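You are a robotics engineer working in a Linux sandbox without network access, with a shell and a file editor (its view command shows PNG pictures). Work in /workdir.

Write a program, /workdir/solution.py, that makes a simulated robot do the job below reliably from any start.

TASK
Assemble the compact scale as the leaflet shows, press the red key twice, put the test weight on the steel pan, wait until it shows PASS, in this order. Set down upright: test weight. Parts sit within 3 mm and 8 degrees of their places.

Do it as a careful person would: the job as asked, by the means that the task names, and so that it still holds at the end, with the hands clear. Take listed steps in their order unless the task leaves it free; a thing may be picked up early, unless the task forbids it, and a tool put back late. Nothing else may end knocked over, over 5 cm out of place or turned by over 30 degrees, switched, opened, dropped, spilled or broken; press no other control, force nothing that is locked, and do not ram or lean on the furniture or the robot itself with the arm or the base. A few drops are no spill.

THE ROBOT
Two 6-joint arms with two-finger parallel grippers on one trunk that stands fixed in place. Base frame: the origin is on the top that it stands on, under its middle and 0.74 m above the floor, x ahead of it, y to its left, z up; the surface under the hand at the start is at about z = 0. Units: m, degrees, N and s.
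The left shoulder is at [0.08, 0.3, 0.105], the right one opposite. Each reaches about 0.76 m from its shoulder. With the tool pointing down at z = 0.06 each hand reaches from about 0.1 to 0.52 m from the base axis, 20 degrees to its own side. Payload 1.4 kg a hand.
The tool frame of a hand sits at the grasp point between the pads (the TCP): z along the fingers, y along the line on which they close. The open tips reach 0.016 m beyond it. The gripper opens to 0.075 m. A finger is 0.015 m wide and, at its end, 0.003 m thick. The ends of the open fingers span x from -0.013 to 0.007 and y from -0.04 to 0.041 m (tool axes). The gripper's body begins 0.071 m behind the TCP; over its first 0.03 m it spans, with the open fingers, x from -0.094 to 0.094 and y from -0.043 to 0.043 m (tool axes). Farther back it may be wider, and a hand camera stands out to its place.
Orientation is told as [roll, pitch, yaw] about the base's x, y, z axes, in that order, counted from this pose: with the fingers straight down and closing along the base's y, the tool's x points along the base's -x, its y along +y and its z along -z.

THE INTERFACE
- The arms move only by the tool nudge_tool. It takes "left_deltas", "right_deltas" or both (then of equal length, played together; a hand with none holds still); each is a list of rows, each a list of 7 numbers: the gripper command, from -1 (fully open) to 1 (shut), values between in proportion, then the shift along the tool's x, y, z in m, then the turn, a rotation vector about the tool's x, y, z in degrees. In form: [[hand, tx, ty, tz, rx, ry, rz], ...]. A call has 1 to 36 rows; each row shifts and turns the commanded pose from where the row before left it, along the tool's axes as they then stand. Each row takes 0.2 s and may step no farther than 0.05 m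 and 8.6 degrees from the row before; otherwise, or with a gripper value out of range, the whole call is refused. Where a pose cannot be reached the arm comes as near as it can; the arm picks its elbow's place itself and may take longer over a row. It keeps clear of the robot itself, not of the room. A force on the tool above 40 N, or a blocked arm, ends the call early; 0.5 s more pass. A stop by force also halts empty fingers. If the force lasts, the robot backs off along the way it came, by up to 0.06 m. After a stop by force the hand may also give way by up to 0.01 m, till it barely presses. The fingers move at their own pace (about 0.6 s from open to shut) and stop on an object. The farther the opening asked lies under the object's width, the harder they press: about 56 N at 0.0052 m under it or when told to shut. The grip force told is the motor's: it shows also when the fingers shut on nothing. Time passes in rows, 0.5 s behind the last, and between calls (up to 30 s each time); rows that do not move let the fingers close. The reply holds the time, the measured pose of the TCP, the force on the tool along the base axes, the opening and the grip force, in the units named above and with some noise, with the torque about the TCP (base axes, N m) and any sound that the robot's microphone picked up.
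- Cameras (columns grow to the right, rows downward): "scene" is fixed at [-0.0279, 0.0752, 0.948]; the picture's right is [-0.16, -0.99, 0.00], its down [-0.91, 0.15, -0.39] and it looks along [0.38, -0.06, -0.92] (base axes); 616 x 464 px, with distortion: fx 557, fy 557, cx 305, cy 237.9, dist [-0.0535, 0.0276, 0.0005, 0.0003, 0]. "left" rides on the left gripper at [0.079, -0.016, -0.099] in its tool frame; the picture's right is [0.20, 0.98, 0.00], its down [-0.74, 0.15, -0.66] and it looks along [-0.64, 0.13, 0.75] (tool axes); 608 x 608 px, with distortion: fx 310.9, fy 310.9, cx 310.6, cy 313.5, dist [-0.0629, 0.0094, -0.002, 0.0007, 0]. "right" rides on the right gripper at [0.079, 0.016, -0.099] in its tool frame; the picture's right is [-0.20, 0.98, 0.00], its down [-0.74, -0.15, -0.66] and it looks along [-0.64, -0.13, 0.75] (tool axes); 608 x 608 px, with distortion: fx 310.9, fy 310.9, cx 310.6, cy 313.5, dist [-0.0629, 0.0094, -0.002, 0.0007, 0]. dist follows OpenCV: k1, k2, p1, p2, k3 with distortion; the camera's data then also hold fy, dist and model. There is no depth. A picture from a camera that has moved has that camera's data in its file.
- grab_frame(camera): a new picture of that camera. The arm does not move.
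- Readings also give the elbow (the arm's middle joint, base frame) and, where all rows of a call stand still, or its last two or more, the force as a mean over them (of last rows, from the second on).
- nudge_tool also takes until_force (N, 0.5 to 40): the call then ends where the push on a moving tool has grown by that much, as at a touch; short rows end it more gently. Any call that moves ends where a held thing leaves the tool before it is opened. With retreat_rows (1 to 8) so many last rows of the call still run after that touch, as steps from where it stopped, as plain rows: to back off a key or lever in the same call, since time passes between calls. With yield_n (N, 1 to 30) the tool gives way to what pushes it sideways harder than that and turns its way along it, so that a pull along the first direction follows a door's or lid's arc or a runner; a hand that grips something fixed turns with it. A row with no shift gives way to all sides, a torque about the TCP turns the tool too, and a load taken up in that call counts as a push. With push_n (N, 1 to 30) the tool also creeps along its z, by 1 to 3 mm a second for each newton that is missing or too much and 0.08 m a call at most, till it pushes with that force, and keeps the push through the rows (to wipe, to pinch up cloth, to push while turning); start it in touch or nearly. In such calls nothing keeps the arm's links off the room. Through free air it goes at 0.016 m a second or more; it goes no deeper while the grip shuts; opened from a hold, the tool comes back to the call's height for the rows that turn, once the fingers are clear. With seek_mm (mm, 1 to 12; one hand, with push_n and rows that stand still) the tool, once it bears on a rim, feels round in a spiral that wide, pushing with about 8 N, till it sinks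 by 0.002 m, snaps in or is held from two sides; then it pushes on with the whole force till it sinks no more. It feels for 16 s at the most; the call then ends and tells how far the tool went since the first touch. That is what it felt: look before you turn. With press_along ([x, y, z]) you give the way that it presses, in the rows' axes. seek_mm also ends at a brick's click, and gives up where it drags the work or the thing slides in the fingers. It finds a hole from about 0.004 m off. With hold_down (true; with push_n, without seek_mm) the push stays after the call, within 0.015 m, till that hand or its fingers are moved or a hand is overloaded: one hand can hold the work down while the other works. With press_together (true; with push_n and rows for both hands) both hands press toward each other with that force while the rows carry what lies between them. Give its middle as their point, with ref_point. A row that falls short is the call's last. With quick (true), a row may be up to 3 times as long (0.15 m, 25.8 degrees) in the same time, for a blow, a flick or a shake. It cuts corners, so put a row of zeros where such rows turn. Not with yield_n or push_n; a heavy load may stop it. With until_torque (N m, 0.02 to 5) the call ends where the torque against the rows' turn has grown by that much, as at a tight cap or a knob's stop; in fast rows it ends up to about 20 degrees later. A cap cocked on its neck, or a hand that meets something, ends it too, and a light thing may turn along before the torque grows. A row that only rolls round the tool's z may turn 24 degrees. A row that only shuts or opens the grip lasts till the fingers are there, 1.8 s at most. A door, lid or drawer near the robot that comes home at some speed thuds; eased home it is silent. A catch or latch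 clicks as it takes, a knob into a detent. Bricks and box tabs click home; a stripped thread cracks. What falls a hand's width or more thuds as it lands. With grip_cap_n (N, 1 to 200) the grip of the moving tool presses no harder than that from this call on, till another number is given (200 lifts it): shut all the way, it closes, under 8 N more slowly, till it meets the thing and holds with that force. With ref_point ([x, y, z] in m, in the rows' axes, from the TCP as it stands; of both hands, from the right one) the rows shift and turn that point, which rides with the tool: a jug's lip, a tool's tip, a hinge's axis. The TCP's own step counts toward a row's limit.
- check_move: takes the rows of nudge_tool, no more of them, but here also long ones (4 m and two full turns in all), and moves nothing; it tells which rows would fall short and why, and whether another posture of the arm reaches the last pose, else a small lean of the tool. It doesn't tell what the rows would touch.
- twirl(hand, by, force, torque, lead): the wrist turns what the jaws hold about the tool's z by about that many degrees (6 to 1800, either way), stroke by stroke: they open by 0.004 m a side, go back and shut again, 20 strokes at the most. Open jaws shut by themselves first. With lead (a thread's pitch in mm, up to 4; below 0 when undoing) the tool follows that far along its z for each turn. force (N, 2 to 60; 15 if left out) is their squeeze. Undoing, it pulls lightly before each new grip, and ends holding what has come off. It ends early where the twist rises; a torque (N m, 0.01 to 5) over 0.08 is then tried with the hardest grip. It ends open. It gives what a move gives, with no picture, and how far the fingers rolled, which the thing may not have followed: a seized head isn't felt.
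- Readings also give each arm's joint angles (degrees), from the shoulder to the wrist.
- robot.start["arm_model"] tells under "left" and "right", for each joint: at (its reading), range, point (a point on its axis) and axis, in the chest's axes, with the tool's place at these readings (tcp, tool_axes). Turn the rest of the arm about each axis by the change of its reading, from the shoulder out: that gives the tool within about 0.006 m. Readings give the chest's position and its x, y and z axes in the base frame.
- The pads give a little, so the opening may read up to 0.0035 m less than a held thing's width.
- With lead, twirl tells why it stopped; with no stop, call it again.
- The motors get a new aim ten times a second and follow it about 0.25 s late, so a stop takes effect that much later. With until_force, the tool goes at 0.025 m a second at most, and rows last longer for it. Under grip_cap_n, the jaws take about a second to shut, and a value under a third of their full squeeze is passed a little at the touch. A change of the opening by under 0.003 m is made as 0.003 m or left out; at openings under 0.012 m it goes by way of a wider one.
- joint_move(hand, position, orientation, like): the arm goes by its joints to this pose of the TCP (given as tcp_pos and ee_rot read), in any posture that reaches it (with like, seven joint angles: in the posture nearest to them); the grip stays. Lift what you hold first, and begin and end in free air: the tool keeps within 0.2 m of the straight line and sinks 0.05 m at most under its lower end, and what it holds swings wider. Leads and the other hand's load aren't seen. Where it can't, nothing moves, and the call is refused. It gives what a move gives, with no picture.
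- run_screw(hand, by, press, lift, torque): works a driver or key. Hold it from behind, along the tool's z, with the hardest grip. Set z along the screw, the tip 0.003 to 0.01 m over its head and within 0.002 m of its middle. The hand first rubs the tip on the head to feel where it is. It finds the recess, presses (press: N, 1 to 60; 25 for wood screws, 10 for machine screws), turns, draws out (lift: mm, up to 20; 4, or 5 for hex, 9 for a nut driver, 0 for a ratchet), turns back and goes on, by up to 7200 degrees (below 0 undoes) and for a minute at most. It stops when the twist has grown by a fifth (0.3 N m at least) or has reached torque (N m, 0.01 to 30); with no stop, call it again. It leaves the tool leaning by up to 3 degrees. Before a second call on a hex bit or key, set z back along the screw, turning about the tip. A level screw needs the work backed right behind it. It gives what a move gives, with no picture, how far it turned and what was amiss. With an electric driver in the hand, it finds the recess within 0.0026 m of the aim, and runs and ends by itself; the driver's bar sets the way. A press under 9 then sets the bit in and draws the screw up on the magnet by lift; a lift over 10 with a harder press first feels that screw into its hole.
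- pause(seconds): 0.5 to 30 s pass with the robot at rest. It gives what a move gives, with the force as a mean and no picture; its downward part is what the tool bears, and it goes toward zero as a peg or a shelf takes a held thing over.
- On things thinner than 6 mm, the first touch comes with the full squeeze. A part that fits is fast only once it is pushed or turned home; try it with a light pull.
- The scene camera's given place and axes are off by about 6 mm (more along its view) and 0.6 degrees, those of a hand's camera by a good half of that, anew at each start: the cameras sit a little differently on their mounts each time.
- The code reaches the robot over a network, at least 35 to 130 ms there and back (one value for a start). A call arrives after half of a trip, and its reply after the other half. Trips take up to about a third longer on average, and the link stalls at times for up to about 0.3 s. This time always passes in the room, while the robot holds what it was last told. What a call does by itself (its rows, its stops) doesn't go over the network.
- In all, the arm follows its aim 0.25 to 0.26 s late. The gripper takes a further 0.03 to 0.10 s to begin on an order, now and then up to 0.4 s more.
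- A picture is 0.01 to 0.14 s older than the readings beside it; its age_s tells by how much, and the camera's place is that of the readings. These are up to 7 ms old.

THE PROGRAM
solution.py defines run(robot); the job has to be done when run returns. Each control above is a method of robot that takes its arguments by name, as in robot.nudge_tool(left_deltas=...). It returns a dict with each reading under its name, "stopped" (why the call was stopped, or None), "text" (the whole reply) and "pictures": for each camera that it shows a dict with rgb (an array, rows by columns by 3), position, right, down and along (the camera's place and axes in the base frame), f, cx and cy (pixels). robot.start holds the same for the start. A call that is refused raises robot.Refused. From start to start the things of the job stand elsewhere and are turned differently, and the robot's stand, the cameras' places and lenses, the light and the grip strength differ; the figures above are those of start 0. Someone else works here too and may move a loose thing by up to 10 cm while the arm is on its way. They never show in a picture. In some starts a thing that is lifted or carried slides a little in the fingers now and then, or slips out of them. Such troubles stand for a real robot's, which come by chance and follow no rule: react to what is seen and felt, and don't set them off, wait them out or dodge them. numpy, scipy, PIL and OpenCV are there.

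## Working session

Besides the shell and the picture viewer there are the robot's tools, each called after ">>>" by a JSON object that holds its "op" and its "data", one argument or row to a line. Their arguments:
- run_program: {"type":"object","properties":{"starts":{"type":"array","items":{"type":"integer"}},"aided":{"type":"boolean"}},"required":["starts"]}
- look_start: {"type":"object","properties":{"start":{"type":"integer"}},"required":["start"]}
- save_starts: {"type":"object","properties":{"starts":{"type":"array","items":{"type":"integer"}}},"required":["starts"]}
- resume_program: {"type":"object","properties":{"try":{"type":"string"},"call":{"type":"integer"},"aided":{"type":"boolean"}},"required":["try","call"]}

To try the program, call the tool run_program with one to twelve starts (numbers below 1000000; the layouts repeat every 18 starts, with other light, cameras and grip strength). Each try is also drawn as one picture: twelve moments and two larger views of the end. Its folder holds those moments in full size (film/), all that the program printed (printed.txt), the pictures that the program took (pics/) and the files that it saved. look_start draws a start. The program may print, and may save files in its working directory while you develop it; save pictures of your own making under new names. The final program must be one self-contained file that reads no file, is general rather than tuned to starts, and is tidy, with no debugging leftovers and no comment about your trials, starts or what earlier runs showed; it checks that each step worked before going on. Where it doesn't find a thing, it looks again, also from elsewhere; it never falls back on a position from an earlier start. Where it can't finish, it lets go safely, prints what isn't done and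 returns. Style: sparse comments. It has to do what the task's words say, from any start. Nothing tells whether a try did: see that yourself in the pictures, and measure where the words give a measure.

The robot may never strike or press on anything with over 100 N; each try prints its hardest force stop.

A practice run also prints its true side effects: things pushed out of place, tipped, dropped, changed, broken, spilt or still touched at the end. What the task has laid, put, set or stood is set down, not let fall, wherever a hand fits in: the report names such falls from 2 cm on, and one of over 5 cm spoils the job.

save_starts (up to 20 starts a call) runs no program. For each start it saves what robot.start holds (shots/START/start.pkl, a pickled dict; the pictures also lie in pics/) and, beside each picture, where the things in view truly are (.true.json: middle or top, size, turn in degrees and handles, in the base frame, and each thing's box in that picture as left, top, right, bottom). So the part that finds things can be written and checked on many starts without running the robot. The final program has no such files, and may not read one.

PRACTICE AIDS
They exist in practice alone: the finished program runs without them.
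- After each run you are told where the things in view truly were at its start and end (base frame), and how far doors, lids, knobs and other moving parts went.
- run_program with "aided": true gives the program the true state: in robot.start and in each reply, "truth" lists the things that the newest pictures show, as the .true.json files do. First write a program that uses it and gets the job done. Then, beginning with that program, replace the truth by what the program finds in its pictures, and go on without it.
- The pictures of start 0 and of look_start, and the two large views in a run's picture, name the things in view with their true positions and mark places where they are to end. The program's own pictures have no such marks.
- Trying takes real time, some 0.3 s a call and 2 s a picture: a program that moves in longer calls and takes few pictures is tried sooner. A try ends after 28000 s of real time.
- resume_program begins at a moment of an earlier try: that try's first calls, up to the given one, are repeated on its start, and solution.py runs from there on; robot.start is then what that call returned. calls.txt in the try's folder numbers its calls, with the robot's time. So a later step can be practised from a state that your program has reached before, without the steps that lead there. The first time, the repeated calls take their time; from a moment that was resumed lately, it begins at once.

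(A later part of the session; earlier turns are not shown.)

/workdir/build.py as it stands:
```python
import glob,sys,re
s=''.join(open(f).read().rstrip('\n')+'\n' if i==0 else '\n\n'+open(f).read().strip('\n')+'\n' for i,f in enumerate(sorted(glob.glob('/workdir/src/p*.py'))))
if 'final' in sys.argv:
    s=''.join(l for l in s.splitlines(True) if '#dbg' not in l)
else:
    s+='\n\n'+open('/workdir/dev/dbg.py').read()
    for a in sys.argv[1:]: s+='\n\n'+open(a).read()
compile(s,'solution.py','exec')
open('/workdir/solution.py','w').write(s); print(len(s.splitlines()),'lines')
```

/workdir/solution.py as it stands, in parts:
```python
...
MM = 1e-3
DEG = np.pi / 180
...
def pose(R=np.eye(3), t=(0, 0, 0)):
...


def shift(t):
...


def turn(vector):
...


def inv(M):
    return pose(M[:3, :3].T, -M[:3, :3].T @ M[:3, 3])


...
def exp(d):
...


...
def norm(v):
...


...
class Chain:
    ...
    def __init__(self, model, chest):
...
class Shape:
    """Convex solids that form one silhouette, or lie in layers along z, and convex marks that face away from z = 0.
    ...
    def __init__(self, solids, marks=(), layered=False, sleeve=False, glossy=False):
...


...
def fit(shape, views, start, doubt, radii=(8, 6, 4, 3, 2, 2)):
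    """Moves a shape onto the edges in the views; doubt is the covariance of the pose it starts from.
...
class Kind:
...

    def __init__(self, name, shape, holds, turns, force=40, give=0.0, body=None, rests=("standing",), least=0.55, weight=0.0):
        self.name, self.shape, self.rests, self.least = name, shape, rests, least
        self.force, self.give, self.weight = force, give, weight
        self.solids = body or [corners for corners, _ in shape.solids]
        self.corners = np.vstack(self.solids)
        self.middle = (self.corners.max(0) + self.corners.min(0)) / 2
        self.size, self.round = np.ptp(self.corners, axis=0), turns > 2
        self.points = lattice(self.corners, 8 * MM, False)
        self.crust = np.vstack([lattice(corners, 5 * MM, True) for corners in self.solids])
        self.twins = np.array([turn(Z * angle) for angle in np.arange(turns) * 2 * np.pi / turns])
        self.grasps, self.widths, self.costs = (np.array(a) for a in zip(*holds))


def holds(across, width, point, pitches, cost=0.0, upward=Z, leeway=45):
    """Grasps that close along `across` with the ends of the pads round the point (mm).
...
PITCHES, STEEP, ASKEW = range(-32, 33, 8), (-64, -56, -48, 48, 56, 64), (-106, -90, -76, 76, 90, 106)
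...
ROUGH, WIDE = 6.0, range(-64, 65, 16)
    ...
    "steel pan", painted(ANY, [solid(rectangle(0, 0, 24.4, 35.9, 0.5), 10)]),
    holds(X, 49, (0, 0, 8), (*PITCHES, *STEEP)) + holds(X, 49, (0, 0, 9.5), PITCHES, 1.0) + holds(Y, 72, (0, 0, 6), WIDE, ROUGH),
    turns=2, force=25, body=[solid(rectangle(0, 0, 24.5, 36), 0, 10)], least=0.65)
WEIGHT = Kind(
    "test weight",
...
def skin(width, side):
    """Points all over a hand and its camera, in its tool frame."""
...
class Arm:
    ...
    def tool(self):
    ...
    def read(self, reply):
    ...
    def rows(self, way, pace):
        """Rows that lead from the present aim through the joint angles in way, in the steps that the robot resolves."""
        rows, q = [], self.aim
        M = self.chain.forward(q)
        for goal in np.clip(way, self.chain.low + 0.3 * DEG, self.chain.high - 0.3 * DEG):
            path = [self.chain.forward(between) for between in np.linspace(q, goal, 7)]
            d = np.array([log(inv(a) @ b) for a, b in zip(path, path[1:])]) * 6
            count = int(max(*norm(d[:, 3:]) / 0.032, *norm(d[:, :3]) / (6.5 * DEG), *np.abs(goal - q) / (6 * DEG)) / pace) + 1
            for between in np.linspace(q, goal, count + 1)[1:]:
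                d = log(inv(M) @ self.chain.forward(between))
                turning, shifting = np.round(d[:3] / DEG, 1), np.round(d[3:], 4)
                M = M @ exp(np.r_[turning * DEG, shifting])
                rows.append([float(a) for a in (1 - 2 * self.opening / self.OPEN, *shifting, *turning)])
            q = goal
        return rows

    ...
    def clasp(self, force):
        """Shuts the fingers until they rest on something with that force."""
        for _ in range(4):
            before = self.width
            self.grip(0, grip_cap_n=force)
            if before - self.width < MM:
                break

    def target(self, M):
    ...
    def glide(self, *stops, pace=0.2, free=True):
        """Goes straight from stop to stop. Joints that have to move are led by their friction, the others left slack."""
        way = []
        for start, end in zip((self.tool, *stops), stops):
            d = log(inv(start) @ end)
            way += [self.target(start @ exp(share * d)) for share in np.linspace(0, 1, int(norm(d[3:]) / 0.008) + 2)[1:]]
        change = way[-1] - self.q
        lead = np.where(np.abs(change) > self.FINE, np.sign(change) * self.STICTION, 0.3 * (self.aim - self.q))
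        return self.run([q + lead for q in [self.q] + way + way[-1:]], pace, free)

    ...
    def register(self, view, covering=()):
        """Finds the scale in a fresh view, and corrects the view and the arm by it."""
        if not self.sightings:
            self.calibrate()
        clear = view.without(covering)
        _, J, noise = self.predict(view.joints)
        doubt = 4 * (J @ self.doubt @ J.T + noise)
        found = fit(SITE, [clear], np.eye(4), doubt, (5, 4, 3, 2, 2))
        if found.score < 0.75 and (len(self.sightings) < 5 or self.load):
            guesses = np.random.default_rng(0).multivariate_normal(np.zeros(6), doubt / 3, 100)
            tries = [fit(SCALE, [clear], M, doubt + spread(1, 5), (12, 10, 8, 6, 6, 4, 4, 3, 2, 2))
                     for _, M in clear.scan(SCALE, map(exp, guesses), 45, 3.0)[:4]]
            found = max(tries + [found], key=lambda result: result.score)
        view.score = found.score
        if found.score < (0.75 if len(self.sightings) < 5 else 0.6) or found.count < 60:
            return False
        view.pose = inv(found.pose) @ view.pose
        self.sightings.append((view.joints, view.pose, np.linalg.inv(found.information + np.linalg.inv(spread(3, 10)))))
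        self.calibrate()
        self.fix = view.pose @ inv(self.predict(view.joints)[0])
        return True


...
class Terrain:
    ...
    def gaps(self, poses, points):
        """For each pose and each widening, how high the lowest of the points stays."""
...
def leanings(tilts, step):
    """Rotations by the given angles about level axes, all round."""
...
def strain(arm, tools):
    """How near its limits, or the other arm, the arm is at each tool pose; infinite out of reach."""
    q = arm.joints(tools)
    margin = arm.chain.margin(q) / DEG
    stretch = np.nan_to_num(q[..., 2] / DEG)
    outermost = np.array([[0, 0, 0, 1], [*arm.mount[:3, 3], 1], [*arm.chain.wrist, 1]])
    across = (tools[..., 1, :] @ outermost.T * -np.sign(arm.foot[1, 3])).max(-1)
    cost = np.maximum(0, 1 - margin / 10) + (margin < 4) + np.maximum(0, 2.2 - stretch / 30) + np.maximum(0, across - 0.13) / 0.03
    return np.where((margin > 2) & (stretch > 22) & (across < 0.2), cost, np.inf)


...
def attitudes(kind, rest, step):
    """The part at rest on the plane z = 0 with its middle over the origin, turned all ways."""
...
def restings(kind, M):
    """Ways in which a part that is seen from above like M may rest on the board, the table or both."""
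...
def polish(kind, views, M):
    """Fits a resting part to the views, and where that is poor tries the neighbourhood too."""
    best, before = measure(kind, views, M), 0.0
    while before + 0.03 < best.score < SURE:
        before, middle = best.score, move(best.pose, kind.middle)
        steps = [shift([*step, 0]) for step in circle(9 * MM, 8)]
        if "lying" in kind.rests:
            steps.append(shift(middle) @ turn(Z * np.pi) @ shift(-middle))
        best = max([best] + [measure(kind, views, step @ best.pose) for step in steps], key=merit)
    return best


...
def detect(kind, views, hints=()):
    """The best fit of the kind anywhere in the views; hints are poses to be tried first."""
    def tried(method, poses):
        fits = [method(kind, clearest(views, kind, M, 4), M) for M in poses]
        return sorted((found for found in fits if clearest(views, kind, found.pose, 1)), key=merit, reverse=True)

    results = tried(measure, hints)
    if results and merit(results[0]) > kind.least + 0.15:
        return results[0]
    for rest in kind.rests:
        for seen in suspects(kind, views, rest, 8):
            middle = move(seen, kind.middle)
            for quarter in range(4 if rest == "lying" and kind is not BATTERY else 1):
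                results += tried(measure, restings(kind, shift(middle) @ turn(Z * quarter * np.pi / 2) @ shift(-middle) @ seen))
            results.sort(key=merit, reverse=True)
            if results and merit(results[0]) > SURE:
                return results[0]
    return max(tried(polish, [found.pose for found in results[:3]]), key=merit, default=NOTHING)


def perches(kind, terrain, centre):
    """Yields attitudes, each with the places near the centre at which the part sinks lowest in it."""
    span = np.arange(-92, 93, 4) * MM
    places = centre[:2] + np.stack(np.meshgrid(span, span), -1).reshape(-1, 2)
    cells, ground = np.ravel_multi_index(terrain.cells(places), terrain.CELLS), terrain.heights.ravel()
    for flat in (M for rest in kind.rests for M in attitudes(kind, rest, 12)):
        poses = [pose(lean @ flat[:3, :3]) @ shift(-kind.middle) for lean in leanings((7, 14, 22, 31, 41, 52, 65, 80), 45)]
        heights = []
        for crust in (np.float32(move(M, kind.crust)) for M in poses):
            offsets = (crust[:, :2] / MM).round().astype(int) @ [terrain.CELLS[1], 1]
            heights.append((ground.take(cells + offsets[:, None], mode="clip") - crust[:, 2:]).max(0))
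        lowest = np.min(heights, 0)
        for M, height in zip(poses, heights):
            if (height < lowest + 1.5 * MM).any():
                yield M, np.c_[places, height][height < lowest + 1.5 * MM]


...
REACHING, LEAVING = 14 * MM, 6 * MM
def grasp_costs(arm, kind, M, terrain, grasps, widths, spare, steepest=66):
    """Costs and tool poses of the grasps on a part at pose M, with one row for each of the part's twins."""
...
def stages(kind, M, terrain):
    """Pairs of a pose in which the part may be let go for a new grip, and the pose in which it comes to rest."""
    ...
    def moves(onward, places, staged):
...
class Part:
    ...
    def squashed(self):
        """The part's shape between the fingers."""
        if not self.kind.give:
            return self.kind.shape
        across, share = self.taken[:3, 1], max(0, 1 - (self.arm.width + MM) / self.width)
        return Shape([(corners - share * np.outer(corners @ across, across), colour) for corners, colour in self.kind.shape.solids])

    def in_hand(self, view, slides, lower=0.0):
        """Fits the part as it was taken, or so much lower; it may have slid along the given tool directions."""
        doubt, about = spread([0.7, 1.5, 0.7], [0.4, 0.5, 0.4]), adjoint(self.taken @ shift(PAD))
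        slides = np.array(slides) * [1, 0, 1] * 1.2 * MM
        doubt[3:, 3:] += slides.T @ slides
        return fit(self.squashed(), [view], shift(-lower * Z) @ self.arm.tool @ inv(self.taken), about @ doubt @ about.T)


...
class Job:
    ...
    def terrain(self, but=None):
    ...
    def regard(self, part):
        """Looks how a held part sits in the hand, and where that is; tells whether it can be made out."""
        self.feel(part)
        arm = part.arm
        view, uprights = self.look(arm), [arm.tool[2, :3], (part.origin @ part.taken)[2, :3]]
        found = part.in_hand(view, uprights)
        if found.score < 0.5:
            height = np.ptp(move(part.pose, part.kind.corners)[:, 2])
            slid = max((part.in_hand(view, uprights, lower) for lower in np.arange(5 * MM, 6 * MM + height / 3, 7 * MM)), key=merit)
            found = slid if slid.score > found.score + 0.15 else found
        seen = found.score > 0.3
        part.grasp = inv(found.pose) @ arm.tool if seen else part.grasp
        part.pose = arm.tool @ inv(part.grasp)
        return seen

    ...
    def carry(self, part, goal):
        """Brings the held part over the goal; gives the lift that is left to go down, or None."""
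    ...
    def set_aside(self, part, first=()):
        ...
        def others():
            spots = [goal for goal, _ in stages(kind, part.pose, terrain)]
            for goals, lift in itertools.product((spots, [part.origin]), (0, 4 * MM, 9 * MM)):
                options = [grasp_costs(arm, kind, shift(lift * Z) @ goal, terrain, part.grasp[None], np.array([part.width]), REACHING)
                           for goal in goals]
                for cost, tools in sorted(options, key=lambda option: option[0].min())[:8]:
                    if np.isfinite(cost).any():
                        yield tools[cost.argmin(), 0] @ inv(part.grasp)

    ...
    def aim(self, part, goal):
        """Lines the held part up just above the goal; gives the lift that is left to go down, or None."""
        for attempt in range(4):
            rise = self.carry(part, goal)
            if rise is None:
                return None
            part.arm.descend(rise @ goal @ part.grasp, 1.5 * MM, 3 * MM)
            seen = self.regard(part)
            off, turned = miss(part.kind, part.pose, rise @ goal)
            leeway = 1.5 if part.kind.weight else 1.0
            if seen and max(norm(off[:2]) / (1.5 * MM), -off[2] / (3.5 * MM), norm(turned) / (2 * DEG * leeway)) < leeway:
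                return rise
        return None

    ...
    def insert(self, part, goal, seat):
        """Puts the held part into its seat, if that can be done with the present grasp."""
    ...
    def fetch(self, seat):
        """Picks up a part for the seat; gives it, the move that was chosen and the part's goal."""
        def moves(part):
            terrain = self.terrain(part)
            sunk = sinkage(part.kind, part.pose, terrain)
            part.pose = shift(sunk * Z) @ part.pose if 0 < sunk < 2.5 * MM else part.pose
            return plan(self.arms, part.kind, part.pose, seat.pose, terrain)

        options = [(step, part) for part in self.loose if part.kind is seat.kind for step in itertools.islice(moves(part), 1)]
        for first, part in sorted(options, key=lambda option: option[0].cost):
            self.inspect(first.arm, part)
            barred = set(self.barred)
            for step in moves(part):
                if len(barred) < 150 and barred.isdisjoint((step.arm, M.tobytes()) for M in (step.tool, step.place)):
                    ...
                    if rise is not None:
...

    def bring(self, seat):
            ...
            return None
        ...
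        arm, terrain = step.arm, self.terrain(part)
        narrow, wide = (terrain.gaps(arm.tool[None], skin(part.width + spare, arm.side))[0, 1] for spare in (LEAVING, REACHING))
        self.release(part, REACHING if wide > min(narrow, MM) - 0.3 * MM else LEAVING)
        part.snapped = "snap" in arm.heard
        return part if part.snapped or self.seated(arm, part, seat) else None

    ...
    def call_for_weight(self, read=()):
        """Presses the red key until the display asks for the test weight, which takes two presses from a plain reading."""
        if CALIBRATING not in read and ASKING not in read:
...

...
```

```bash
cd /workdir; python3 - <<'EOF'
import sys; sys.path.insert(0,'dev'); from ed import *
sub('4','''    def __init__(self, name, shape, holds, turns, force=40, give=0.0, body=None, rests=("standing",), least=0.55, weight=0.0):
''','''    def __init__(self, name, shape, holds, turns, force=40, give=0.0, body=None, rests=("standing",), least=0.55,
                 weight=0.0):
''')
sub('4','''    holds(X, 49, (0, 0, 8), (*PITCHES, *STEEP)) + holds(X, 49, (0, 0, 9.5), PITCHES, 1.0) + holds(Y, 72, (0, 0, 6), WIDE, ROUGH),
''','''    holds(X, 49, (0, 0, 8), (*PITCHES, *STEEP)) + holds(X, 49, (0, 0, 9.5), PITCHES, 1.0)
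    + holds(Y, 72, (0, 0, 6), WIDE, ROUGH),
''')
sub('5','''            count = int(max(*norm(d[:, 3:]) / 0.032, *norm(d[:, :3]) / (6.5 * DEG), *np.abs(goal - q) / (6 * DEG)) / pace) + 1
            for between in np.linspace(q, goal, count + 1)[1:]:
''','''            steps = max(*norm(d[:, 3:]) / 0.032, *norm(d[:, :3]) / (6.5 * DEG), *np.abs(goal - q) / (6 * DEG))
            for between in np.linspace(q, goal, int(steps / pace) + 2)[1:]:
''')
sub('5','''"""Goes straight from stop to stop. Joints that have to move are led by their friction, the others left slack."""''','''"""Goes straight from stop to stop; joints that move are led by their friction, the others left slack."""''')
sub('5','''            way += [self.target(start @ exp(share * d)) for share in np.linspace(0, 1, int(norm(d[3:]) / 0.008) + 2)[1:]]
''','''            shares = np.linspace(0, 1, int(norm(d[3:]) / 0.008) + 2)[1:]
            way += [self.target(start @ exp(share * d)) for share in shares]
''')
sub('5','        view.score = found.score\n','        view.score = found.score  #dbg\n')
sub('6','''    cost = np.maximum(0, 1 - margin / 10) + (margin < 4) + np.maximum(0, 2.2 - stretch / 30) + np.maximum(0, across - 0.13) / 0.03
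''','''    cost = np.maximum(0, 1 - margin / 10) + (margin < 4) + np.maximum(0, 2.2 - stretch / 30)
    cost += np.maximum(0, across - 0.13) / 0.03
''')
sub('7','''                results += tried(measure, restings(kind, shift(middle) @ turn(Z * quarter * np.pi / 2) @ shift(-middle) @ seen))
''','''                results += tried(measure, restings(kind, swivel(middle, quarter * np.pi / 2) @ seen))
''')
sub('7','steps.append(shift(middle) @ turn(Z * np.pi) @ shift(-middle))','steps.append(swivel(middle, np.pi))')
sub('1','''def inv(M):''','''def swivel(point, angle):
    return shift(point) @ turn(Z * angle) @ shift(-point)


def inv(M):''')
sub('7','''        poses = [pose(lean @ flat[:3, :3]) @ shift(-kind.middle) for lean in leanings((7, 14, 22, 31, 41, 52, 65, 80), 45)]
''','''        poses = [pose(lean @ flat[:3, :3]) @ shift(-kind.middle) for lean in leans]
''')
sub('7','''    for flat in (M for rest in kind.rests for M in attitudes(kind, rest, 12)):
''','''    leans = leanings((7, 14, 22, 31, 41, 52, 65, 80), 45)
    for flat in (M for rest in kind.rests for M in attitudes(kind, rest, 12)):
''')
sub('9','''        return Shape([(corners - share * np.outer(corners @ across, across), colour) for corners, colour in self.kind.shape.solids])
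''','''        return Shape([(corners - share * np.outer(corners @ across, across), colour)
                      for corners, colour in self.kind.shape.solids])
''')
sub('9','''        return fit(self.squashed(), [view], shift(-lower * Z) @ self.arm.tool @ inv(self.taken), about @ doubt @ about.T)
''','''        start = shift(-lower * Z) @ self.arm.tool @ inv(self.taken)
        return fit(self.squashed(), [view], start, about @ doubt @ about.T)
''')
sub('9','''            slid = max((part.in_hand(view, uprights, lower) for lower in np.arange(5 * MM, 6 * MM + height / 3, 7 * MM)), key=merit)
''','''            slides = np.arange(5 * MM, 6 * MM + height / 3, 7 * MM)
            slid = max((part.in_hand(view, uprights, lower) for lower in slides), key=merit)
''')
sub('9','''                options = [grasp_costs(arm, kind, shift(lift * Z) @ goal, terrain, part.grasp[None], np.array([part.width]), REACHING)
                           for goal in goals]
''','''                options = [grasp_costs(arm, kind, shift(lift * Z) @ goal, terrain, *hold, REACHING) for goal in goals]
''')
sub('9','''            spots = [goal for goal, _ in stages(kind, part.pose, terrain)]
''','''            spots = [goal for goal, _ in stages(kind, part.pose, terrain)]
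            hold = part.grasp[None], np.array([part.width])
''')
sub('9','''        for attempt in range(4):
            rise = self.carry(part, goal)
''','''        for _ in range(4):
            rise = self.carry(part, goal)
''')
sub('9','''            if seen and max(norm(off[:2]) / (1.5 * MM), -off[2] / (3.5 * MM), norm(turned) / (2 * DEG * leeway)) < leeway:
''','''            worst = max(norm(off[:2]) / (1.5 * MM), -off[2] / (3.5 * MM), norm(turned) / (2 * DEG * leeway))
            if seen and worst < leeway:
''')
sub('9','''        options = [(step, part) for part in self.loose if part.kind is seat.kind for step in itertools.islice(moves(part), 1)]
''','''        options = [(step, part) for part in self.loose if part.kind is seat.kind
                   for step in itertools.islice(moves(part), 1)]
''')
sub('9','''        narrow, wide = (terrain.gaps(arm.tool[None], skin(part.width + spare, arm.side))[0, 1] for spare in (LEAVING, REACHING))
''','''        narrow, wide = (terrain.gaps(arm.tool[None], skin(part.width + spare, arm.side))[0, 1]
                        for spare in (LEAVING, REACHING))
''')
sub('9','''"""Presses the red key until the display asks for the test weight, which takes two presses from a plain reading."""''','''"""Presses the red key until the display asks for the test weight: twice, from a plain reading."""''')
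EOF
python3 build.py final; python3 dev/lint.py; awk 'length>120{print FNR": "$0}' solution.py; grep -n -A2 -B2 '^$' solution.py | grep -c xxx; python3 - <<'EOF'
import re
s=open('/workdir/solution.py').read()
print(len(re.findall(r'\n\n\n\n',s)), [m.start() for m in re.finditer(r'\n\n\n\n',s)])
print([l for l in s.splitlines() if l.strip().startswith('#')])
EOF
md5sum solution.py; head -12 solution.py
```

```text
1860 lines
0
0 []
['# ---------------------------------------------------------------- geometry', '# ---------------------------------------------------------------- kinematics', '# ---------------------------------------------------------------- vision', '# Colour weights: the inside of an outline is higher in this channel than its outside.', '# ---------------------------------------------------------------- the things of the job', "# The world frame has the base's axes and lies on the table under the middle of the scale.", "# The robot's own post and feet, in its base frame.", '# A grasp of this cost only serves to get a part out of an awkward place.', '# A seat has the pushes that take a part home; they end at the snap, if it has one.', "# A finger's sections from its tip up: z, its back edge in x, its front edge, its thickness.", '# ---------------------------------------------------------------- one arm', "    # Doubt about the joint offsets, the camera's mount and the arm's foot.", '        # In free air the readings show where the command has really got to.', '# ---------------------------------------------------------------- free space', '# ---------------------------------------------------------------- finding parts', '# ---------------------------------------------------------------- planning', '    # Finishing is the cost, for each arm and grasp,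 of all that follows the pick.', '# ---------------------------------------------------------------- the job', '    # Until the scale is found, the world frame lies this far ahead of the robot.', '    # ------------------------------------------------------------ getting about', '    # ------------------------------------------------------------ finding', '    # ------------------------------------------------------------ handling', '            # A part that has landed on a rim is highest on that side.', '        # A finger that rubs on a snapped part would lift the scale.', '    # ------------------------------------------------------------ the steps']
890364bbf0903022def2538690299505  solution.py
import contextlib
import copy
import itertools
from collections import namedtuple
from functools import partial

import cv2
import numpy as np
from scipy.spatial.transform import Rotation

MM = 1e-3
DEG = np.pi / 180
```

```bash
cd /workdir; python3 - <<'EOF'
s=open('src/p1_geom.py').read()
s='''"""Assembles the compact scale, presses its red key twice, puts the test weight on the pan and waits for PASS.

Things are found by fitting their outlines to the pictures. The scale's markings show where a hand really is.
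"""
'''+s
open('src/p1_geom.py','w').write(s)
EOF
python3 build.py final; python3 dev/lint.py; md5sum solution.py; cp solution.py v/final_a.py
```

```text
1864 lines
7a06fca984a272b3976138ac8ac38447  solution.py
```

>>> {"op": "run_program", "data": {
  "starts": [84,85,86,87,88,89,90,91,92,93,94,95]
}}

```text
start 84: the program ran to its end; ended at 806 s after 567 calls; force stops 0; side effects: none; picture: runs/050_start84/film.png
truly, at the start (base frame, m): dust seal middle [0.18, 0.233, 0.013], turned -91.0 degrees; steel pan middle [0.406, -0.139, 0.014], turned 151.0 degrees; pan guard middle [0.415, -0.259, 0.017], turned 120.0 degrees; penlight battery middle [0.175, 0.015, 0.014], turned 160.0 degrees; penlight battery middle [0.185, 0.091, 0.016], turned -159.0 degrees; battery cover middle [0.422, 0.124, 0.018], turned -4.0 degrees; bubble level middle [0.279, 0.179, 0.017], turned 178.0 degrees; pan support middle [0.186, -0.106, 0.016], turned -59.0 degrees; red key middle [0.255, -0.032, 0.031], slid to -0.0 (shut 0.0, open 0.002); test weight middle [0.281, -0.186, 0.042], turned 34.0 degrees; steel pan top [0.406, -0.139, 0.019], turned 151.0 degrees; compact scale middle [0.318, 0.002, 0.03], turned -90.0 degrees; leaflet middle [0.573, 0.04, 0.133], turned -91.0 degrees; scale job board middle [0.318, 0.002, 0.012], turned -90.0 degrees; grey key middle [0.232, -0.032, 0.031], slid to -0.0 (shut 0.0, open 0.002); duster middle [0.568, 0.702, 0.021], its own corners [[0.507, 0.675, 0.001], [0.473, 0.751, 0.004], [0.582, 0.651, 0.042], [0.623, 0.618, 0.001]], 21% lying open
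truly, at the end (base frame, m): steel pan middle [0.314, 0.002, 0.05], turned 90.0 degrees; pan guard middle [0.314, 0.002, 0.038], turned 90.0 degrees; battery cover middle [0.386, 0.002, 0.038], turned -90.0 degrees; bubble level middle [0.296, -0.04, 0.031], turned 176.0 degrees; red key middle [0.255, -0.032, 0.031], slid to -0.0 (shut 0.0, open 0.002); test weight middle [0.314, 0.002, 0.088], turned -70.0 degrees; steel pan top [0.314, 0.002, 0.055], turned -90.0 degrees; compact scale middle [0.318, 0.002, 0.03], turned -90.0 degrees; leaflet middle [0.573, 0.04, 0.133], turned -91.0 degrees; scale job board middle [0.318, 0.002, 0.012], turned -90.0 degrees; grey key middle [0.232, -0.032, 0.031], slid to -0.0 (shut 0.0, open 0.002); duster middle [0.568, 0.702, 0.021], its own corners [[0.507, 0.675, 0.001], [0.473, 0.751, 0.004], [0.582, 0.651, 0.042], [0.623, 0.618, 0.001]], 21% lying open
truly, parts that move: red key slides from 0 (shut) to 2 (open) mm: -0 at the start, -0 to 1.5 on the way, -0 at the end; grey key slides from 0 (shut) to 2 (open) mm: -0 at the start, -0 to -0 on the way, -0 at the end
Looking again: the dust seal has slipped from the hand.
Looking again: the pan guard is not where it was.
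The scale is assembled and shows PASS.

start 85: the program ran to its end; ended at 530 s after 393 calls; force stops 0; side effects: none; picture: runs/050_start85/film.png
truly, at the start (base frame, m): dust seal middle [0.18, 0.134, 0.012], turned 101.0 degrees; steel pan middle [0.37, -0.081, 0.014], turned 77.0 degrees; pan guard middle [0.392, -0.186, 0.018], turned 64.0 degrees; penlight battery middle [0.204, 0.293, 0.016], turned -67.0 degrees; penlight battery middle [0.278, 0.182, 0.016], turned -90.0 degrees; battery cover middle [0.404, 0.225, 0.018], turned -36.0 degrees; bubble level middle [0.32, 0.161, 0.017], turned -29.0 degrees; pan support middle [0.276, -0.101, 0.016], turned 88.0 degrees; red key middle [0.255, 0.018, 0.031], slid to -0.0 (shut 0.0, open 0.002); test weight middle [0.238, -0.165, 0.042], turned -123.0 degrees; steel pan top [0.37, -0.081, 0.019], turned 77.0 degrees; compact scale middle [0.318, 0.052, 0.03], turned -90.0 degrees; leaflet middle [0.584, 0.089, 0.133], turned -91.0 degrees; scale job board middle [0.318, 0.052, 0.012], turned -90.0 degrees; grey key middle [0.232, 0.018, 0.031], slid to -0.0 (shut 0.0, open 0.002)
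truly, at the end (base frame, m): steel pan middle [0.315, 0.053, 0.05], turned 90.0 degrees; pan guard middle [0.315, 0.053, 0.038], turned 90.0 degrees; battery cover middle [0.387, 0.053, 0.038], turned -90.0 degrees; bubble level middle [0.297, 0.011, 0.031], turned -14.0 degrees; red key middle [0.256, 0.019, 0.031], slid to -0.0 (shut 0.0, open 0.002); test weight middle [0.316, 0.053, 0.088], turned -108.0 degrees; steel pan top [0.315, 0.053, 0.055], turned -90.0 degrees; compact scale middle [0.319, 0.053, 0.03], turned -90.0 degrees; leaflet middle [0.584, 0.089, 0.133], turned -91.0 degrees; scale job board middle [0.318, 0.052, 0.012], turned -90.0 degrees; grey key middle [0.233, 0.019, 0.031], slid to -0.0 (shut 0.0, open 0.002)
truly, parts that move: red key slides from 0 (shut) to 2 (open) mm: -0 at the start, -0 to 1.5 on the way, -0 at the end; grey key slides from 0 (shut) to 2 (open) mm: -0 at the start, -0 to -0 on the way, -0 at the end
The scale is assembled and shows PASS.

start 86: the program ran to its end; ended at 758 s after 523 calls; force stops 0; side effects: none; picture: runs/050_start86/film.png
truly, at the start (base frame, m): dust seal middle [0.335, 0.021, 0.014], turned 56.0 degrees; steel pan middle [0.47, 0.027, 0.014], turned 6.0 degrees; pan guard middle [0.456, -0.336, 0.018], turned -10.0 degrees; penlight battery middle [0.308, -0.195, 0.016], turned 37.0 degrees; penlight battery middle [0.279, 0.16, 0.016], turned 110.0 degrees; battery cover middle [0.474, 0.133, 0.018], turned -112.0 degrees; bubble level middle [0.262, -0.206, 0.017], turned 88.0 degrees; pan support middle [0.322, -0.273, 0.016], turned -154.0 degrees; red key middle [0.305, -0.132, 0.031], slid to -0.0 (shut 0.0, open 0.002); test weight middle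 [0.239, -0.291, 0.042], turned -99.0 degrees; steel pan top [0.47, 0.027, 0.019], turned 6.0 degrees; compact scale middle [0.368, -0.098, 0.03], turned -90.0 degrees; grey key middle [0.282, -0.132, 0.031], slid to -0.0 (shut 0.0, open 0.002); scale job board middle [0.368, -0.098, 0.012], turned -90.0 degrees; leaflet middle [0.628, -0.098, 0.133], turned -90.0 degrees; duster middle [0.618, 0.602, 0.021], its own corners [[0.557, 0.575, 0.001], [0.523, 0.651, 0.004], [0.632, 0.551, 0.042], [0.673, 0.518, 0.001]], 21% lying open
truly, at the end (base frame, m): steel pan middle [0.365, -0.098, 0.05], turned 90.0 degrees; pan guard middle [0.365, -0.097, 0.038], turned -90.0 degrees; battery cover middle [0.437, -0.098, 0.038], turned 90.0 degrees; bubble level middle [0.347, -0.139, 0.031], turned 74.0 degrees; red key middle [0.306, -0.131, 0.031], slid to -0.0 (shut 0.0, open 0.002); test weight middle [0.363, -0.097, 0.088], turned -42.0 degrees; steel pan top [0.365, -0.098, 0.055], turned -90.0 degrees; compact scale middle [0.369, -0.098, 0.03], turned -90.0 degrees; grey key middle [0.283, -0.131, 0.031], slid to -0.0 (shut 0.0, open 0.002); scale job board middle [0.368, -0.098, 0.012], turned -90.0 degrees; leaflet middle [0.628, -0.098, 0.133], turned -90.0 degrees; duster middle [0.618, 0.602, 0.021], its own corners [[0.557, 0.575, 0.001], [0.523, 0.651, 0.004], [0.632, 0.551, 0.042], [0.673, 0.518, 0.001]], 21% lying open
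truly, parts that move: red key slides from 0 (shut) to 2 (open) mm: -0 at the start, -0 to 1.5 on the way, -0 at the end; grey key slides from 0 (shut) to 2 (open) mm: -0 at the start, -0 to -0 on the way, -0 at the end
Looking again: the pan support is not under the hand.
The scale is assembled and shows PASS.

start 87: the program ran to its end; ended at 613 s after 443 calls; force stops 0; side effects: none; picture: runs/050_start87/film.png
truly, at the start (base frame, m): dust seal middle [0.238, 0.201, 0.014], turned -127.0 degrees; steel pan middle [0.389, -0.15, 0.014], turned 87.0 degrees; pan guard middle [0.415, -0.318, 0.016], turned -88.0 degrees; penlight battery middle [0.234, -0.046, 0.016], turned 69.0 degrees; penlight battery middle [0.236, 0.077, 0.016], turned 162.0 degrees; battery cover middle [0.445, 0.143, 0.018], turned -22.0 degrees; bubble level middle [0.361, 0.069, 0.017], turned -163.0 degrees; pan support middle [0.221, -0.263, 0.009], turned 179.0 degrees; red key middle [0.305, -0.082, 0.031], slid to -0.0 (shut 0.0, open 0.002); test weight middle [0.321, -0.222, 0.042], turned -50.0 degrees; steel pan top [0.389, -0.15, 0.019], turned 87.0 degrees; compact scale middle [0.368, -0.048, 0.03], turned -90.0 degrees; grey key middle [0.282, -0.082, 0.031], slid to -0.0 (shut 0.0, open 0.002); scale job board middle [0.368, -0.048, 0.012], turned -90.0 degrees; leaflet middle [0.618, -0.087, 0.133], turned -90.0 degrees; duster middle [0.618, 0.652, 0.021], its own corners [[0.557, 0.625, 0.001], [0.523, 0.701, 0.004], [0.632, 0.601, 0.042], [0.673, 0.568, 0.001]], 21% lying open
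truly, at the end (base frame, m): dust seal middle [0.365, -0.047, 0.034], turned 24.0 degrees; steel pan middle [0.365, -0.048, 0.05], turned 90.0 degrees; pan guard middle [0.365, -0.047, 0.038], turned -90.0 degrees; battery cover middle [0.437, -0.048, 0.038], turned -90.0 degrees; bubble level middle [0.347, -0.09, 0.031], turned 149.0 degrees; red key middle [0.306, -0.082, 0.031], slid to -0.0 (shut 0.0, open 0.002); test weight middle [0.365, -0.048, 0.088], turned -94.0 degrees; steel pan top [0.365, -0.048, 0.055], turned -90.0 degrees; compact scale middle [0.369, -0.048, 0.03], turned -90.0 degrees; grey key middle [0.283, -0.082, 0.031], slid to -0.0 (shut 0.0, open 0.002); scale job board middle [0.368, -0.048, 0.012], turned -90.0 degrees; leaflet middle [0.618, -0.087, 0.133], turned -90.0 degrees; duster middle [0.618, 0.652, 0.021], its own corners [[0.557, 0.625, 0.001], [0.523, 0.701, 0.004], [0.632, 0.601, 0.042], [0.673, 0.568, 0.001]], 21% lying open
truly, parts that move: red key slides from 0 (shut) to 2 (open) mm: -0 at the start, -0 to 1.5 on the way, -0 at the end; grey key slides from 0 (shut) to 2 (open) mm: -0 at the start, -0 to -0 on the way, -0 at the end
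The scale is assembled and shows PASS.

start 88: the program ran to its end; ended at 669 s after 469 calls; force stops 0; side effects: none; picture: runs/050_start88/film.png
truly, at the start (base frame, m): dust seal middle [0.247, 0.229, 0.014], turned -173.0 degrees; steel pan middle [0.339, -0.146, 0.014], turned 167.0 degrees; pan guard middle [0.419, -0.262, 0.017], turned -10.0 degrees; penlight battery middle [0.178, 0.121, 0.015], turned -5.0 degrees; penlight battery middle [0.308, 0.103, 0.016], turned 89.0 degrees; battery cover middle [0.402, 0.127, 0.018], turned 117.0 degrees; bubble level middle [0.235, 0.081, 0.017], turned 174.0 degrees; pan support middle [0.251, -0.213, 0.016], turned -12.0 degrees; red key middle [0.255, -0.032, 0.031], slid to -0.0 (shut 0.0, open 0.002); test weight middle [0.123, -0.132, 0.019], turned -91.0 degrees; steel pan top [0.339, -0.146, 0.019], turned 167.0 degrees; compact scale middle [0.318, 0.002, 0.03], turned -90.0 degrees; scale job board middle [0.318, 0.002, 0.012], turned -90.0 degrees; grey key middle [0.232, -0.032, 0.031], slid to -0.0 (shut 0.0, open 0.002); leaflet middle [0.586, 0.014, 0.133], turned -90.0 degrees; duster middle [0.568, 0.702, 0.021], its own corners [[0.507, 0.675, 0.001], [0.473, 0.751, 0.004], [0.582, 0.651, 0.042], [0.623, 0.618, 0.001]], 21% lying open
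truly, at the end (base frame, m): steel pan middle [0.314, 0.001, 0.05], turned 90.0 degrees; pan guard middle [0.314, 0.001, 0.038], turned 90.0 degrees; battery cover middle [0.386, 0.002, 0.038], turned 90.0 degrees; bubble level middle [0.296, -0.04, 0.031], turned -96.0 degrees; red key middle [0.255, -0.032, 0.031], slid to -0.0 (shut 0.0, open 0.002); test weight middle [0.314, 0.002, 0.088], turned 143.0 degrees; steel pan top [0.314, 0.001, 0.055], turned -90.0 degrees; compact scale middle [0.318, 0.002, 0.03], turned -90.0 degrees; scale job board middle [0.318, 0.002, 0.012], turned -90.0 degrees; grey key middle [0.232, -0.032, 0.031], slid to -0.0 (shut 0.0, open 0.002); leaflet middle [0.586, 0.014, 0.133], turned -90.0 degrees; duster middle [0.568, 0.702, 0.021], its own corners [[0.507, 0.675, 0.001], [0.473, 0.751, 0.004], [0.582, 0.651, 0.042], [0.623, 0.618, 0.001]], 21% lying open
truly, parts that move: red key slides from 0 (shut) to 2 (open) mm: -0 at the start, -0 to 1.5 on the way, -0 at the end; grey key slides from 0 (shut) to 2 (open) mm: -0 at the start, -0 to -0 on the way, -0 at the end
The scale is assembled and shows PASS.

start 89: the program ran to its end; ended at 701 s after 482 calls; force stops 0; side effects: none; picture: runs/050_start89/film.png
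truly, at the start (base frame, m): dust seal middle [0.285, 0.252, 0.014], turned -4.0 degrees; steel pan middle [0.413, -0.123, 0.014], turned -90.0 degrees; pan guard middle [0.395, -0.231, 0.018], turned -163.0 degrees; penlight battery middle [0.307, 0.199, 0.016], turned -174.0 degrees; penlight battery middle [0.236, 0.163, 0.016], turned 4.0 degrees; battery cover middle [0.429, 0.12, 0.018], turned -177.0 degrees; bubble level middle [0.239, -0.089, 0.017], turned 13.0 degrees; pan support middle [0.32, -0.115, 0.016], turned 157.0 degrees; red key middle [0.305, -0.032, 0.031], slid to -0.0 (shut 0.0, open 0.002); test weight middle [0.252, 0.102, 0.042], turned 130.0 degrees; steel pan top [0.413, -0.123, 0.019], turned -90.0 degrees; compact scale middle [0.368, 0.002, 0.03], turned -90.0 degrees; grey key middle [0.282, -0.032, 0.031], slid to -0.0 (shut 0.0, open 0.002); scale job board middle [0.368, 0.002, 0.012], turned -90.0 degrees; leaflet middle [0.634, 0.006, 0.133], turned -90.0 degrees
truly, at the end (base frame, m): steel pan middle [0.365, 0.003, 0.05], turned -90.0 degrees; pan guard middle [0.364, 0.003, 0.038], turned 90.0 degrees; battery cover middle [0.436, 0.002, 0.038], turned 89.0 degrees; bubble level middle [0.346, -0.039, 0.031], turned -45.0 degrees; red key middle [0.305, -0.031, 0.031], slid to -0.0 (shut 0.0, open 0.002); test weight middle [0.365, 0.001, 0.088], turned 119.0 degrees; steel pan top [0.365, 0.003, 0.055], turned -90.0 degrees; compact scale middle [0.368, 0.003, 0.03], turned -90.0 degrees; grey key middle [0.282, -0.031, 0.031], slid to -0.0 (shut 0.0, open 0.002); scale job board middle [0.368, 0.002, 0.012], turned -90.0 degrees; leaflet middle [0.634, 0.006, 0.133], turned -90.0 degrees
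truly, parts that move: red key slides from 0 (shut) to 2 (open) mm: -0 at the start, -0 to 1.5 on the way, -0 at the end; grey key slides from 0 (shut) to 2 (open) mm: -0 at the start, -0 to -0 on the way, -0 at the end
The scale is assembled and shows PASS.

start 90: the program ran to its end; ended at 747 s after 531 calls; force stops 0; side effects: none; picture: runs/050_start90/film.png
truly, at the start (base frame, m): dust seal middle [0.294, 0.112, 0.014], turned -132.0 degrees; steel pan middle [0.475, -0.143, 0.014], turned 24.0 degrees; pan guard middle [0.366, -0.26, 0.018], turned 0.0 degrees; penlight battery middle [0.276, 0.171, 0.016], turned 159.0 degrees; penlight battery middle [0.367, 0.162, 0.016], turned -155.0 degrees; battery cover middle [0.48, 0.168, 0.018], turned 166.0 degrees; bubble level middle [0.241, 0.227, 0.017], turned 112.0 degrees; pan support middle [0.303, -0.123, 0.019], turned -90.0 degrees; red key middle [0.305, -0.032, 0.031], slid to -0.0 (shut 0.0, open 0.002); test weight middle [0.184, -0.187, 0.019], turned -88.0 degrees; steel pan top [0.475, -0.143, 0.019], turned 24.0 degrees; compact scale middle [0.368, 0.002, 0.03], turned -90.0 degrees; grey key middle [0.282, -0.032, 0.031], slid to -0.0 (shut 0.0, open 0.002); scale job board middle [0.368, 0.002, 0.012], turned -90.0 degrees; leaflet middle [0.628, 0.002, 0.133], turned -90.0 degrees
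truly, at the end (base frame, m): dust seal middle [0.364, 0.003, 0.034], turned -110.0 degrees; steel pan middle [0.364, 0.003, 0.05], turned -90.0 degrees; pan guard middle [0.365, 0.003, 0.038], turned 90.0 degrees; battery cover middle [0.436, 0.002, 0.038], turned 89.0 degrees; bubble level middle [0.346, -0.039, 0.031], turned 68.0 degrees; pan support middle [0.364, 0.003, 0.046], turned -90.0 degrees; red key middle [0.305, -0.031, 0.031], slid to -0.0 (shut 0.0, open 0.002); test weight middle [0.364, 0.003, 0.088], turned -68.0 degrees; steel pan top [0.364, 0.003, 0.055], turned -90.0 degrees; compact scale middle [0.368, 0.003, 0.03], turned -90.0 degrees; grey key middle [0.282, -0.031, 0.031], slid to -0.0 (shut 0.0, open 0.002); scale job board middle [0.368, 0.002, 0.012], turned -90.0 degrees; leaflet middle [0.628, 0.002, 0.133], turned -90.0 degrees
truly, parts that move: red key slides from 0 (shut) to 2 (open) mm: -0 at the start, -0 to 1.5 on the way, -0 at the end; grey key slides from 0 (shut) to 2 (open) mm: -0 at the start, -0 to -0 on the way, -0 at the end
The scale is assembled and shows PASS.

start 91: the program ran to its end; ended at 780 s after 601 calls; force stops 0; side effects: none; picture: runs/050_start91/film.png
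truly, at the start (base frame, m): dust seal middle [0.186, 0.159, 0.014], turned 114.0 degrees; steel pan middle [0.363, -0.123, 0.014], turned -90.0 degrees; pan guard middle [0.334, -0.227, 0.018], turned 63.0 degrees; penlight battery middle [0.323, 0.24, 0.016], turned 5.0 degrees; penlight battery middle [0.192, 0.256, 0.016], turned -9.0 degrees; battery cover middle [0.388, 0.117, 0.018], turned -115.0 degrees; bubble level middle [0.256, 0.273, 0.008], turned -180.0 degrees; pan support middle [0.265, -0.101, 0.016], turned 82.0 degrees; red key middle [0.255, -0.032, 0.031], slid to -0.0 (shut 0.0, open 0.002); test weight middle [0.222, -0.233, 0.042], turned -14.0 degrees; steel pan top [0.363, -0.123, 0.019], turned -90.0 degrees; compact scale middle [0.318, 0.002, 0.03], turned -90.0 degrees; scale job board middle [0.318, 0.002, 0.012], turned -90.0 degrees; grey key middle [0.232, -0.032, 0.031], slid to -0.0 (shut 0.0, open 0.002); leaflet middle [0.579, 0.009, 0.133], turned -90.0 degrees; duster middle [0.568, 0.702, 0.021], its own corners [[0.507, 0.675, 0.001], [0.473, 0.751, 0.004], [0.582, 0.651, 0.042], [0.623, 0.618, 0.001]], 21% lying open
truly, at the end (base frame, m): steel pan middle [0.314, 0.002, 0.05], turned -90.0 degrees; pan guard middle [0.314, 0.002, 0.038], turned 90.0 degrees; battery cover middle [0.386, 0.002, 0.038], turned -90.0 degrees; bubble level middle [0.296, -0.04, 0.031], turned 4.0 degrees; red key middle [0.255, -0.032, 0.031], slid to -0.0 (shut 0.0, open 0.002); test weight middle [0.313, 0.002, 0.088], turned 149.0 degrees; steel pan top [0.314, 0.002, 0.055], turned -90.0 degrees; compact scale middle [0.318, 0.002, 0.03], turned -90.0 degrees; scale job board middle [0.318, 0.002, 0.012], turned -90.0 degrees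; grey key middle [0.232, -0.032, 0.031], slid to -0.0 (shut 0.0, open 0.002); leaflet middle [0.579, 0.009, 0.133], turned -90.0 degrees; duster middle [0.568, 0.702, 0.021], its own corners [[0.507, 0.675, 0.001], [0.473, 0.751, 0.004], [0.582, 0.651, 0.042], [0.623, 0.618, 0.001]], 21% lying open
truly, parts that move: red key slides from 0 (shut) to 2 (open) mm: -0 at the start, -0 to 1.5 on the way, -0 at the end; grey key slides from 0 (shut) to 2 (open) mm: -0 at the start, -0 to -0 on the way, -0 at the end
Looking again: the battery cover is not where it was.
The scale is assembled and shows PASS.

start 92: the program ran to its end; ended at 683 s after 483 calls; force stops 0; side effects: none; picture: runs/050_start92/film.png
truly, at the start (base frame, m): dust seal middle [0.358, 0.211, 0.014], turned 103.0 degrees; steel pan middle [0.413, -0.173, 0.014], turned -90.0 degrees; pan guard middle [0.464, -0.296, 0.018], turned -134.0 degrees; penlight battery middle [0.177, -0.016, 0.007], turned 143.0 degrees; penlight battery middle [0.268, 0.26, 0.007], turned 34.0 degrees; battery cover middle [0.392, 0.133, 0.018], turned -165.0 degrees; bubble level middle [0.224, 0.145, 0.008], turned -81.0 degrees; pan support middle [0.247, -0.277, 0.016], turned 144.0 degrees; red key middle [0.305, -0.082, 0.031], slid to -0.0 (shut 0.0, open 0.002); test weight middle [0.335, -0.286, 0.042], turned -171.0 degrees; steel pan top [0.413, -0.173, 0.019], turned -90.0 degrees; compact scale middle [0.368, -0.048, 0.03], turned -90.0 degrees; grey key middle [0.282, -0.082, 0.031], slid to -0.0 (shut 0.0, open 0.002); scale job board middle [0.368, -0.048, 0.012], turned -90.0 degrees; leaflet middle [0.628, -0.048, 0.133], turned -90.0 degrees; duster middle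 [0.618, 0.652, 0.021], its own corners [[0.557, 0.625, 0.001], [0.523, 0.701, 0.004], [0.632, 0.601, 0.042], [0.673, 0.568, 0.001]], 21% lying open
truly, at the end (base frame, m): dust seal middle [0.364, -0.047, 0.034], turned 142.0 degrees; steel pan middle [0.364, -0.047, 0.05], turned -90.0 degrees; pan guard middle [0.364, -0.048, 0.038], turned -90.0 degrees; battery cover middle [0.436, -0.048, 0.038], turned 90.0 degrees; bubble level middle [0.346, -0.09, 0.031], turned -21.0 degrees; pan support middle [0.364, -0.048, 0.046], turned 90.0 degrees; red key middle [0.305, -0.082, 0.031], slid to -0.0 (shut 0.0, open 0.002); test weight middle [0.365, -0.048, 0.088], turned -138.0 degrees; steel pan top [0.364, -0.047, 0.055], turned -90.0 degrees; compact scale middle [0.368, -0.048, 0.03], turned -90.0 degrees; grey key middle [0.282, -0.082, 0.031], slid to -0.0 (shut 0.0, open 0.002); scale job board middle [0.368, -0.048, 0.012], turned -90.0 degrees; leaflet middle [0.628, -0.048, 0.133], turned -90.0 degrees; duster middle [0.618, 0.652, 0.021], its own corners [[0.557, 0.625, 0.001], [0.523, 0.701, 0.004], [0.632, 0.601, 0.042], [0.673, 0.568, 0.001]], 21% lying open
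truly, parts that move: red key slides from 0 (shut) to 2 (open) mm: -0 at the start, -0 to 1.5 on the way, -0 at the end; grey key slides from 0 (shut) to 2 (open) mm: -0 at the start, -0 to -0 on the way, -0 at the end
Looking again: the dust seal has slipped from the hand.
The scale is assembled and shows PASS.

start 93: the program ran to its end; ended at 742 s after 520 calls; force stops 0; side effects: none; picture: runs/050_start93/film.png
truly, at the start (base frame, m): dust seal middle [0.218, 0.199, 0.014], turned -97.0 degrees; steel pan middle [0.363, -0.073, 0.014], turned -90.0 degrees; pan guard middle [0.4, -0.21, 0.018], turned -65.0 degrees; penlight battery middle [0.119, 0.13, 0.007], turned -85.0 degrees; penlight battery middle [0.3, 0.308, 0.016], turned -135.0 degrees; battery cover middle [0.433, 0.185, 0.018], turned 15.0 degrees; bubble level middle [0.227, 0.278, 0.017], turned 95.0 degrees; pan support middle [0.193, -0.05, 0.016], turned 95.0 degrees; red key middle [0.255, 0.018, 0.031], slid to -0.0 (shut 0.0, open 0.002); test weight middle [0.189, -0.143, 0.042], turned -116.0 degrees; steel pan top [0.363, -0.073, 0.019], turned -90.0 degrees; compact scale middle [0.318, 0.052, 0.03], turned -90.0 degrees; scale job board middle [0.318, 0.052, 0.012], turned -90.0 degrees; leaflet middle [0.584, 0.043, 0.133], turned -89.0 degrees; grey key middle [0.232, 0.018, 0.031], slid to -0.0 (shut 0.0, open 0.002)
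truly, at the end (base frame, m): steel pan middle [0.314, 0.053, 0.05], turned -90.0 degrees; pan guard middle [0.315, 0.053, 0.038], turned -90.0 degrees; battery cover middle [0.387, 0.053, 0.038], turned -90.0 degrees; bubble level middle [0.297, 0.01, 0.031], turned 78.0 degrees; red key middle [0.256, 0.018, 0.031], slid to -0.0 (shut 0.0, open 0.002); test weight middle [0.315, 0.052, 0.088], turned -112.0 degrees; steel pan top [0.314, 0.053, 0.055], turned -90.0 degrees; compact scale middle [0.319, 0.052, 0.03], turned -90.0 degrees; scale job board middle [0.318, 0.052, 0.012], turned -90.0 degrees; leaflet middle [0.584, 0.043, 0.133], turned -89.0 degrees; grey key middle [0.233, 0.018, 0.031], slid to -0.0 (shut 0.0, open 0.002)
truly, parts that move: red key slides from 0 (shut) to 2 (open) mm: -0 at the start, -0 to 1.5 on the way, -0 at the end; grey key slides from 0 (shut) to 2 (open) mm: -0 at the start, -0 to -0 on the way, -0 at the end
Looking again: the steel pan has slipped from the hand.
The scale is assembled and shows PASS.

start 94: the program ran to its end; ended at 809 s after 554 calls; force stops 0; side effects: none; picture: runs/050_start94/film.png
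truly, at the start (base frame, m): dust seal middle [0.227, 0.156, 0.011], turned 101.0 degrees; steel pan middle [0.407, -0.107, 0.014], turned -77.0 degrees; pan guard middle [0.446, -0.267, 0.017], turned -32.0 degrees; penlight battery middle [0.244, 0.071, 0.016], turned -92.0 degrees; penlight battery middle [0.321, 0.239, 0.016], turned 128.0 degrees; battery cover middle [0.484, 0.187, 0.018], turned 70.0 degrees; bubble level middle [0.24, 0.212, 0.017], turned -161.0 degrees; pan support middle [0.312, -0.138, 0.016], turned 93.0 degrees; red key middle [0.305, -0.032, 0.031], slid to -0.0 (shut 0.0, open 0.002); test weight middle [0.286, -0.313, 0.019], turned 178.0 degrees; steel pan top [0.407, -0.107, 0.019], turned -77.0 degrees; compact scale middle [0.368, 0.002, 0.03], turned -90.0 degrees; grey key middle [0.282, -0.032, 0.031], slid to -0.0 (shut 0.0, open 0.002); scale job board middle [0.368, 0.002, 0.012], turned -90.0 degrees; leaflet middle [0.634, 0.046, 0.133], turned -90.0 degrees
truly, at the end (base frame, m): steel pan middle [0.364, 0.002, 0.05], turned -90.0 degrees; pan guard middle [0.364, 0.003, 0.038], turned -90.0 degrees; battery cover middle [0.436, 0.002, 0.038], turned -91.0 degrees; bubble level middle [0.346, -0.039, 0.031], turned 156.0 degrees; red key middle [0.305, -0.031, 0.031], slid to -0.0 (shut 0.0, open 0.002); test weight middle [0.365, 0.004, 0.088], turned 54.0 degrees; steel pan top [0.364, 0.003, 0.055], turned -90.0 degrees; compact scale middle [0.368, 0.003, 0.03], turned -90.0 degrees; grey key middle [0.282, -0.031, 0.031], slid to -0.0 (shut 0.0, open 0.002); scale job board middle [0.368, 0.002, 0.012], turned -90.0 degrees; leaflet middle [0.634, 0.046, 0.133], turned -90.0 degrees
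truly, parts that move: red key slides from 0 (shut) to 2 (open) mm: -0 at the start, -0 to 1.5 on the way, -0 at the end; grey key slides from 0 (shut) to 2 (open) mm: -0 at the start, -0 to -0 on the way, -0 at the end
Looking again: the battery is not under the hand.
The scale is assembled and shows PASS.

start 95: the program ran to its end; ended at 684 s after 478 calls; force stops 0; side effects: none; picture: runs/050_start95/film.png
truly, at the start (base frame, m): dust seal middle [0.174, 0.154, 0.01], turned -118.0 degrees; steel pan middle [0.42, -0.124, 0.014], turned 51.0 degrees; pan guard middle [0.424, -0.235, 0.018], turned 162.0 degrees; penlight battery middle [0.246, 0.311, 0.007], turned -48.0 degrees; penlight battery middle [0.251, 0.208, 0.016], turned 55.0 degrees; battery cover middle [0.351, 0.277, 0.015], turned -29.0 degrees; bubble level middle [0.164, -0.082, 0.008], turned -88.0 degrees; pan support middle [0.31, -0.196, 0.016], turned 5.0 degrees; red key middle [0.255, -0.032, 0.031], slid to -0.0 (shut 0.0, open 0.002); test weight middle [0.223, -0.145, 0.042], turned -74.0 degrees; steel pan top [0.42, -0.124, 0.019], turned 51.0 degrees; compact scale middle [0.318, 0.002, 0.03], turned -90.0 degrees; leaflet middle [0.581, 0.071, 0.133], turned -91.0 degrees; scale job board middle [0.318, 0.002, 0.012], turned -90.0 degrees; grey key middle [0.232, -0.032, 0.031], slid to -0.0 (shut 0.0, open 0.002)
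truly, at the end (base frame, m): steel pan middle [0.315, 0.002, 0.05], turned -90.0 degrees; pan guard middle [0.314, 0.002, 0.038], turned -90.0 degrees; battery cover middle [0.387, 0.002, 0.038], turned -90.0 degrees; bubble level middle [0.297, -0.04, 0.031], turned 13.0 degrees; red key middle [0.256, -0.032, 0.031], slid to -0.0 (shut 0.0, open 0.002); test weight middle [0.313, 0.001, 0.088], turned 116.0 degrees; steel pan top [0.315, 0.002, 0.055], turned -90.0 degrees; compact scale middle [0.319, 0.002, 0.03], turned -90.0 degrees; leaflet middle [0.581, 0.071, 0.133], turned -91.0 degrees; scale job board middle [0.318, 0.002, 0.012], turned -90.0 degrees; grey key middle [0.233, -0.032, 0.031], slid to -0.0 (shut 0.0, open 0.002)
truly, parts that move: red key slides from 0 (shut) to 2 (open) mm: -0 at the start, -0 to 1.5 on the way, -0 at the end; grey key slides from 0 (shut) to 2 (open) mm: -0 at the start, -0 to -0 on the way, -0 at the end
Looking again: the battery cover is not where it was.
The scale is assembled and shows PASS.
```

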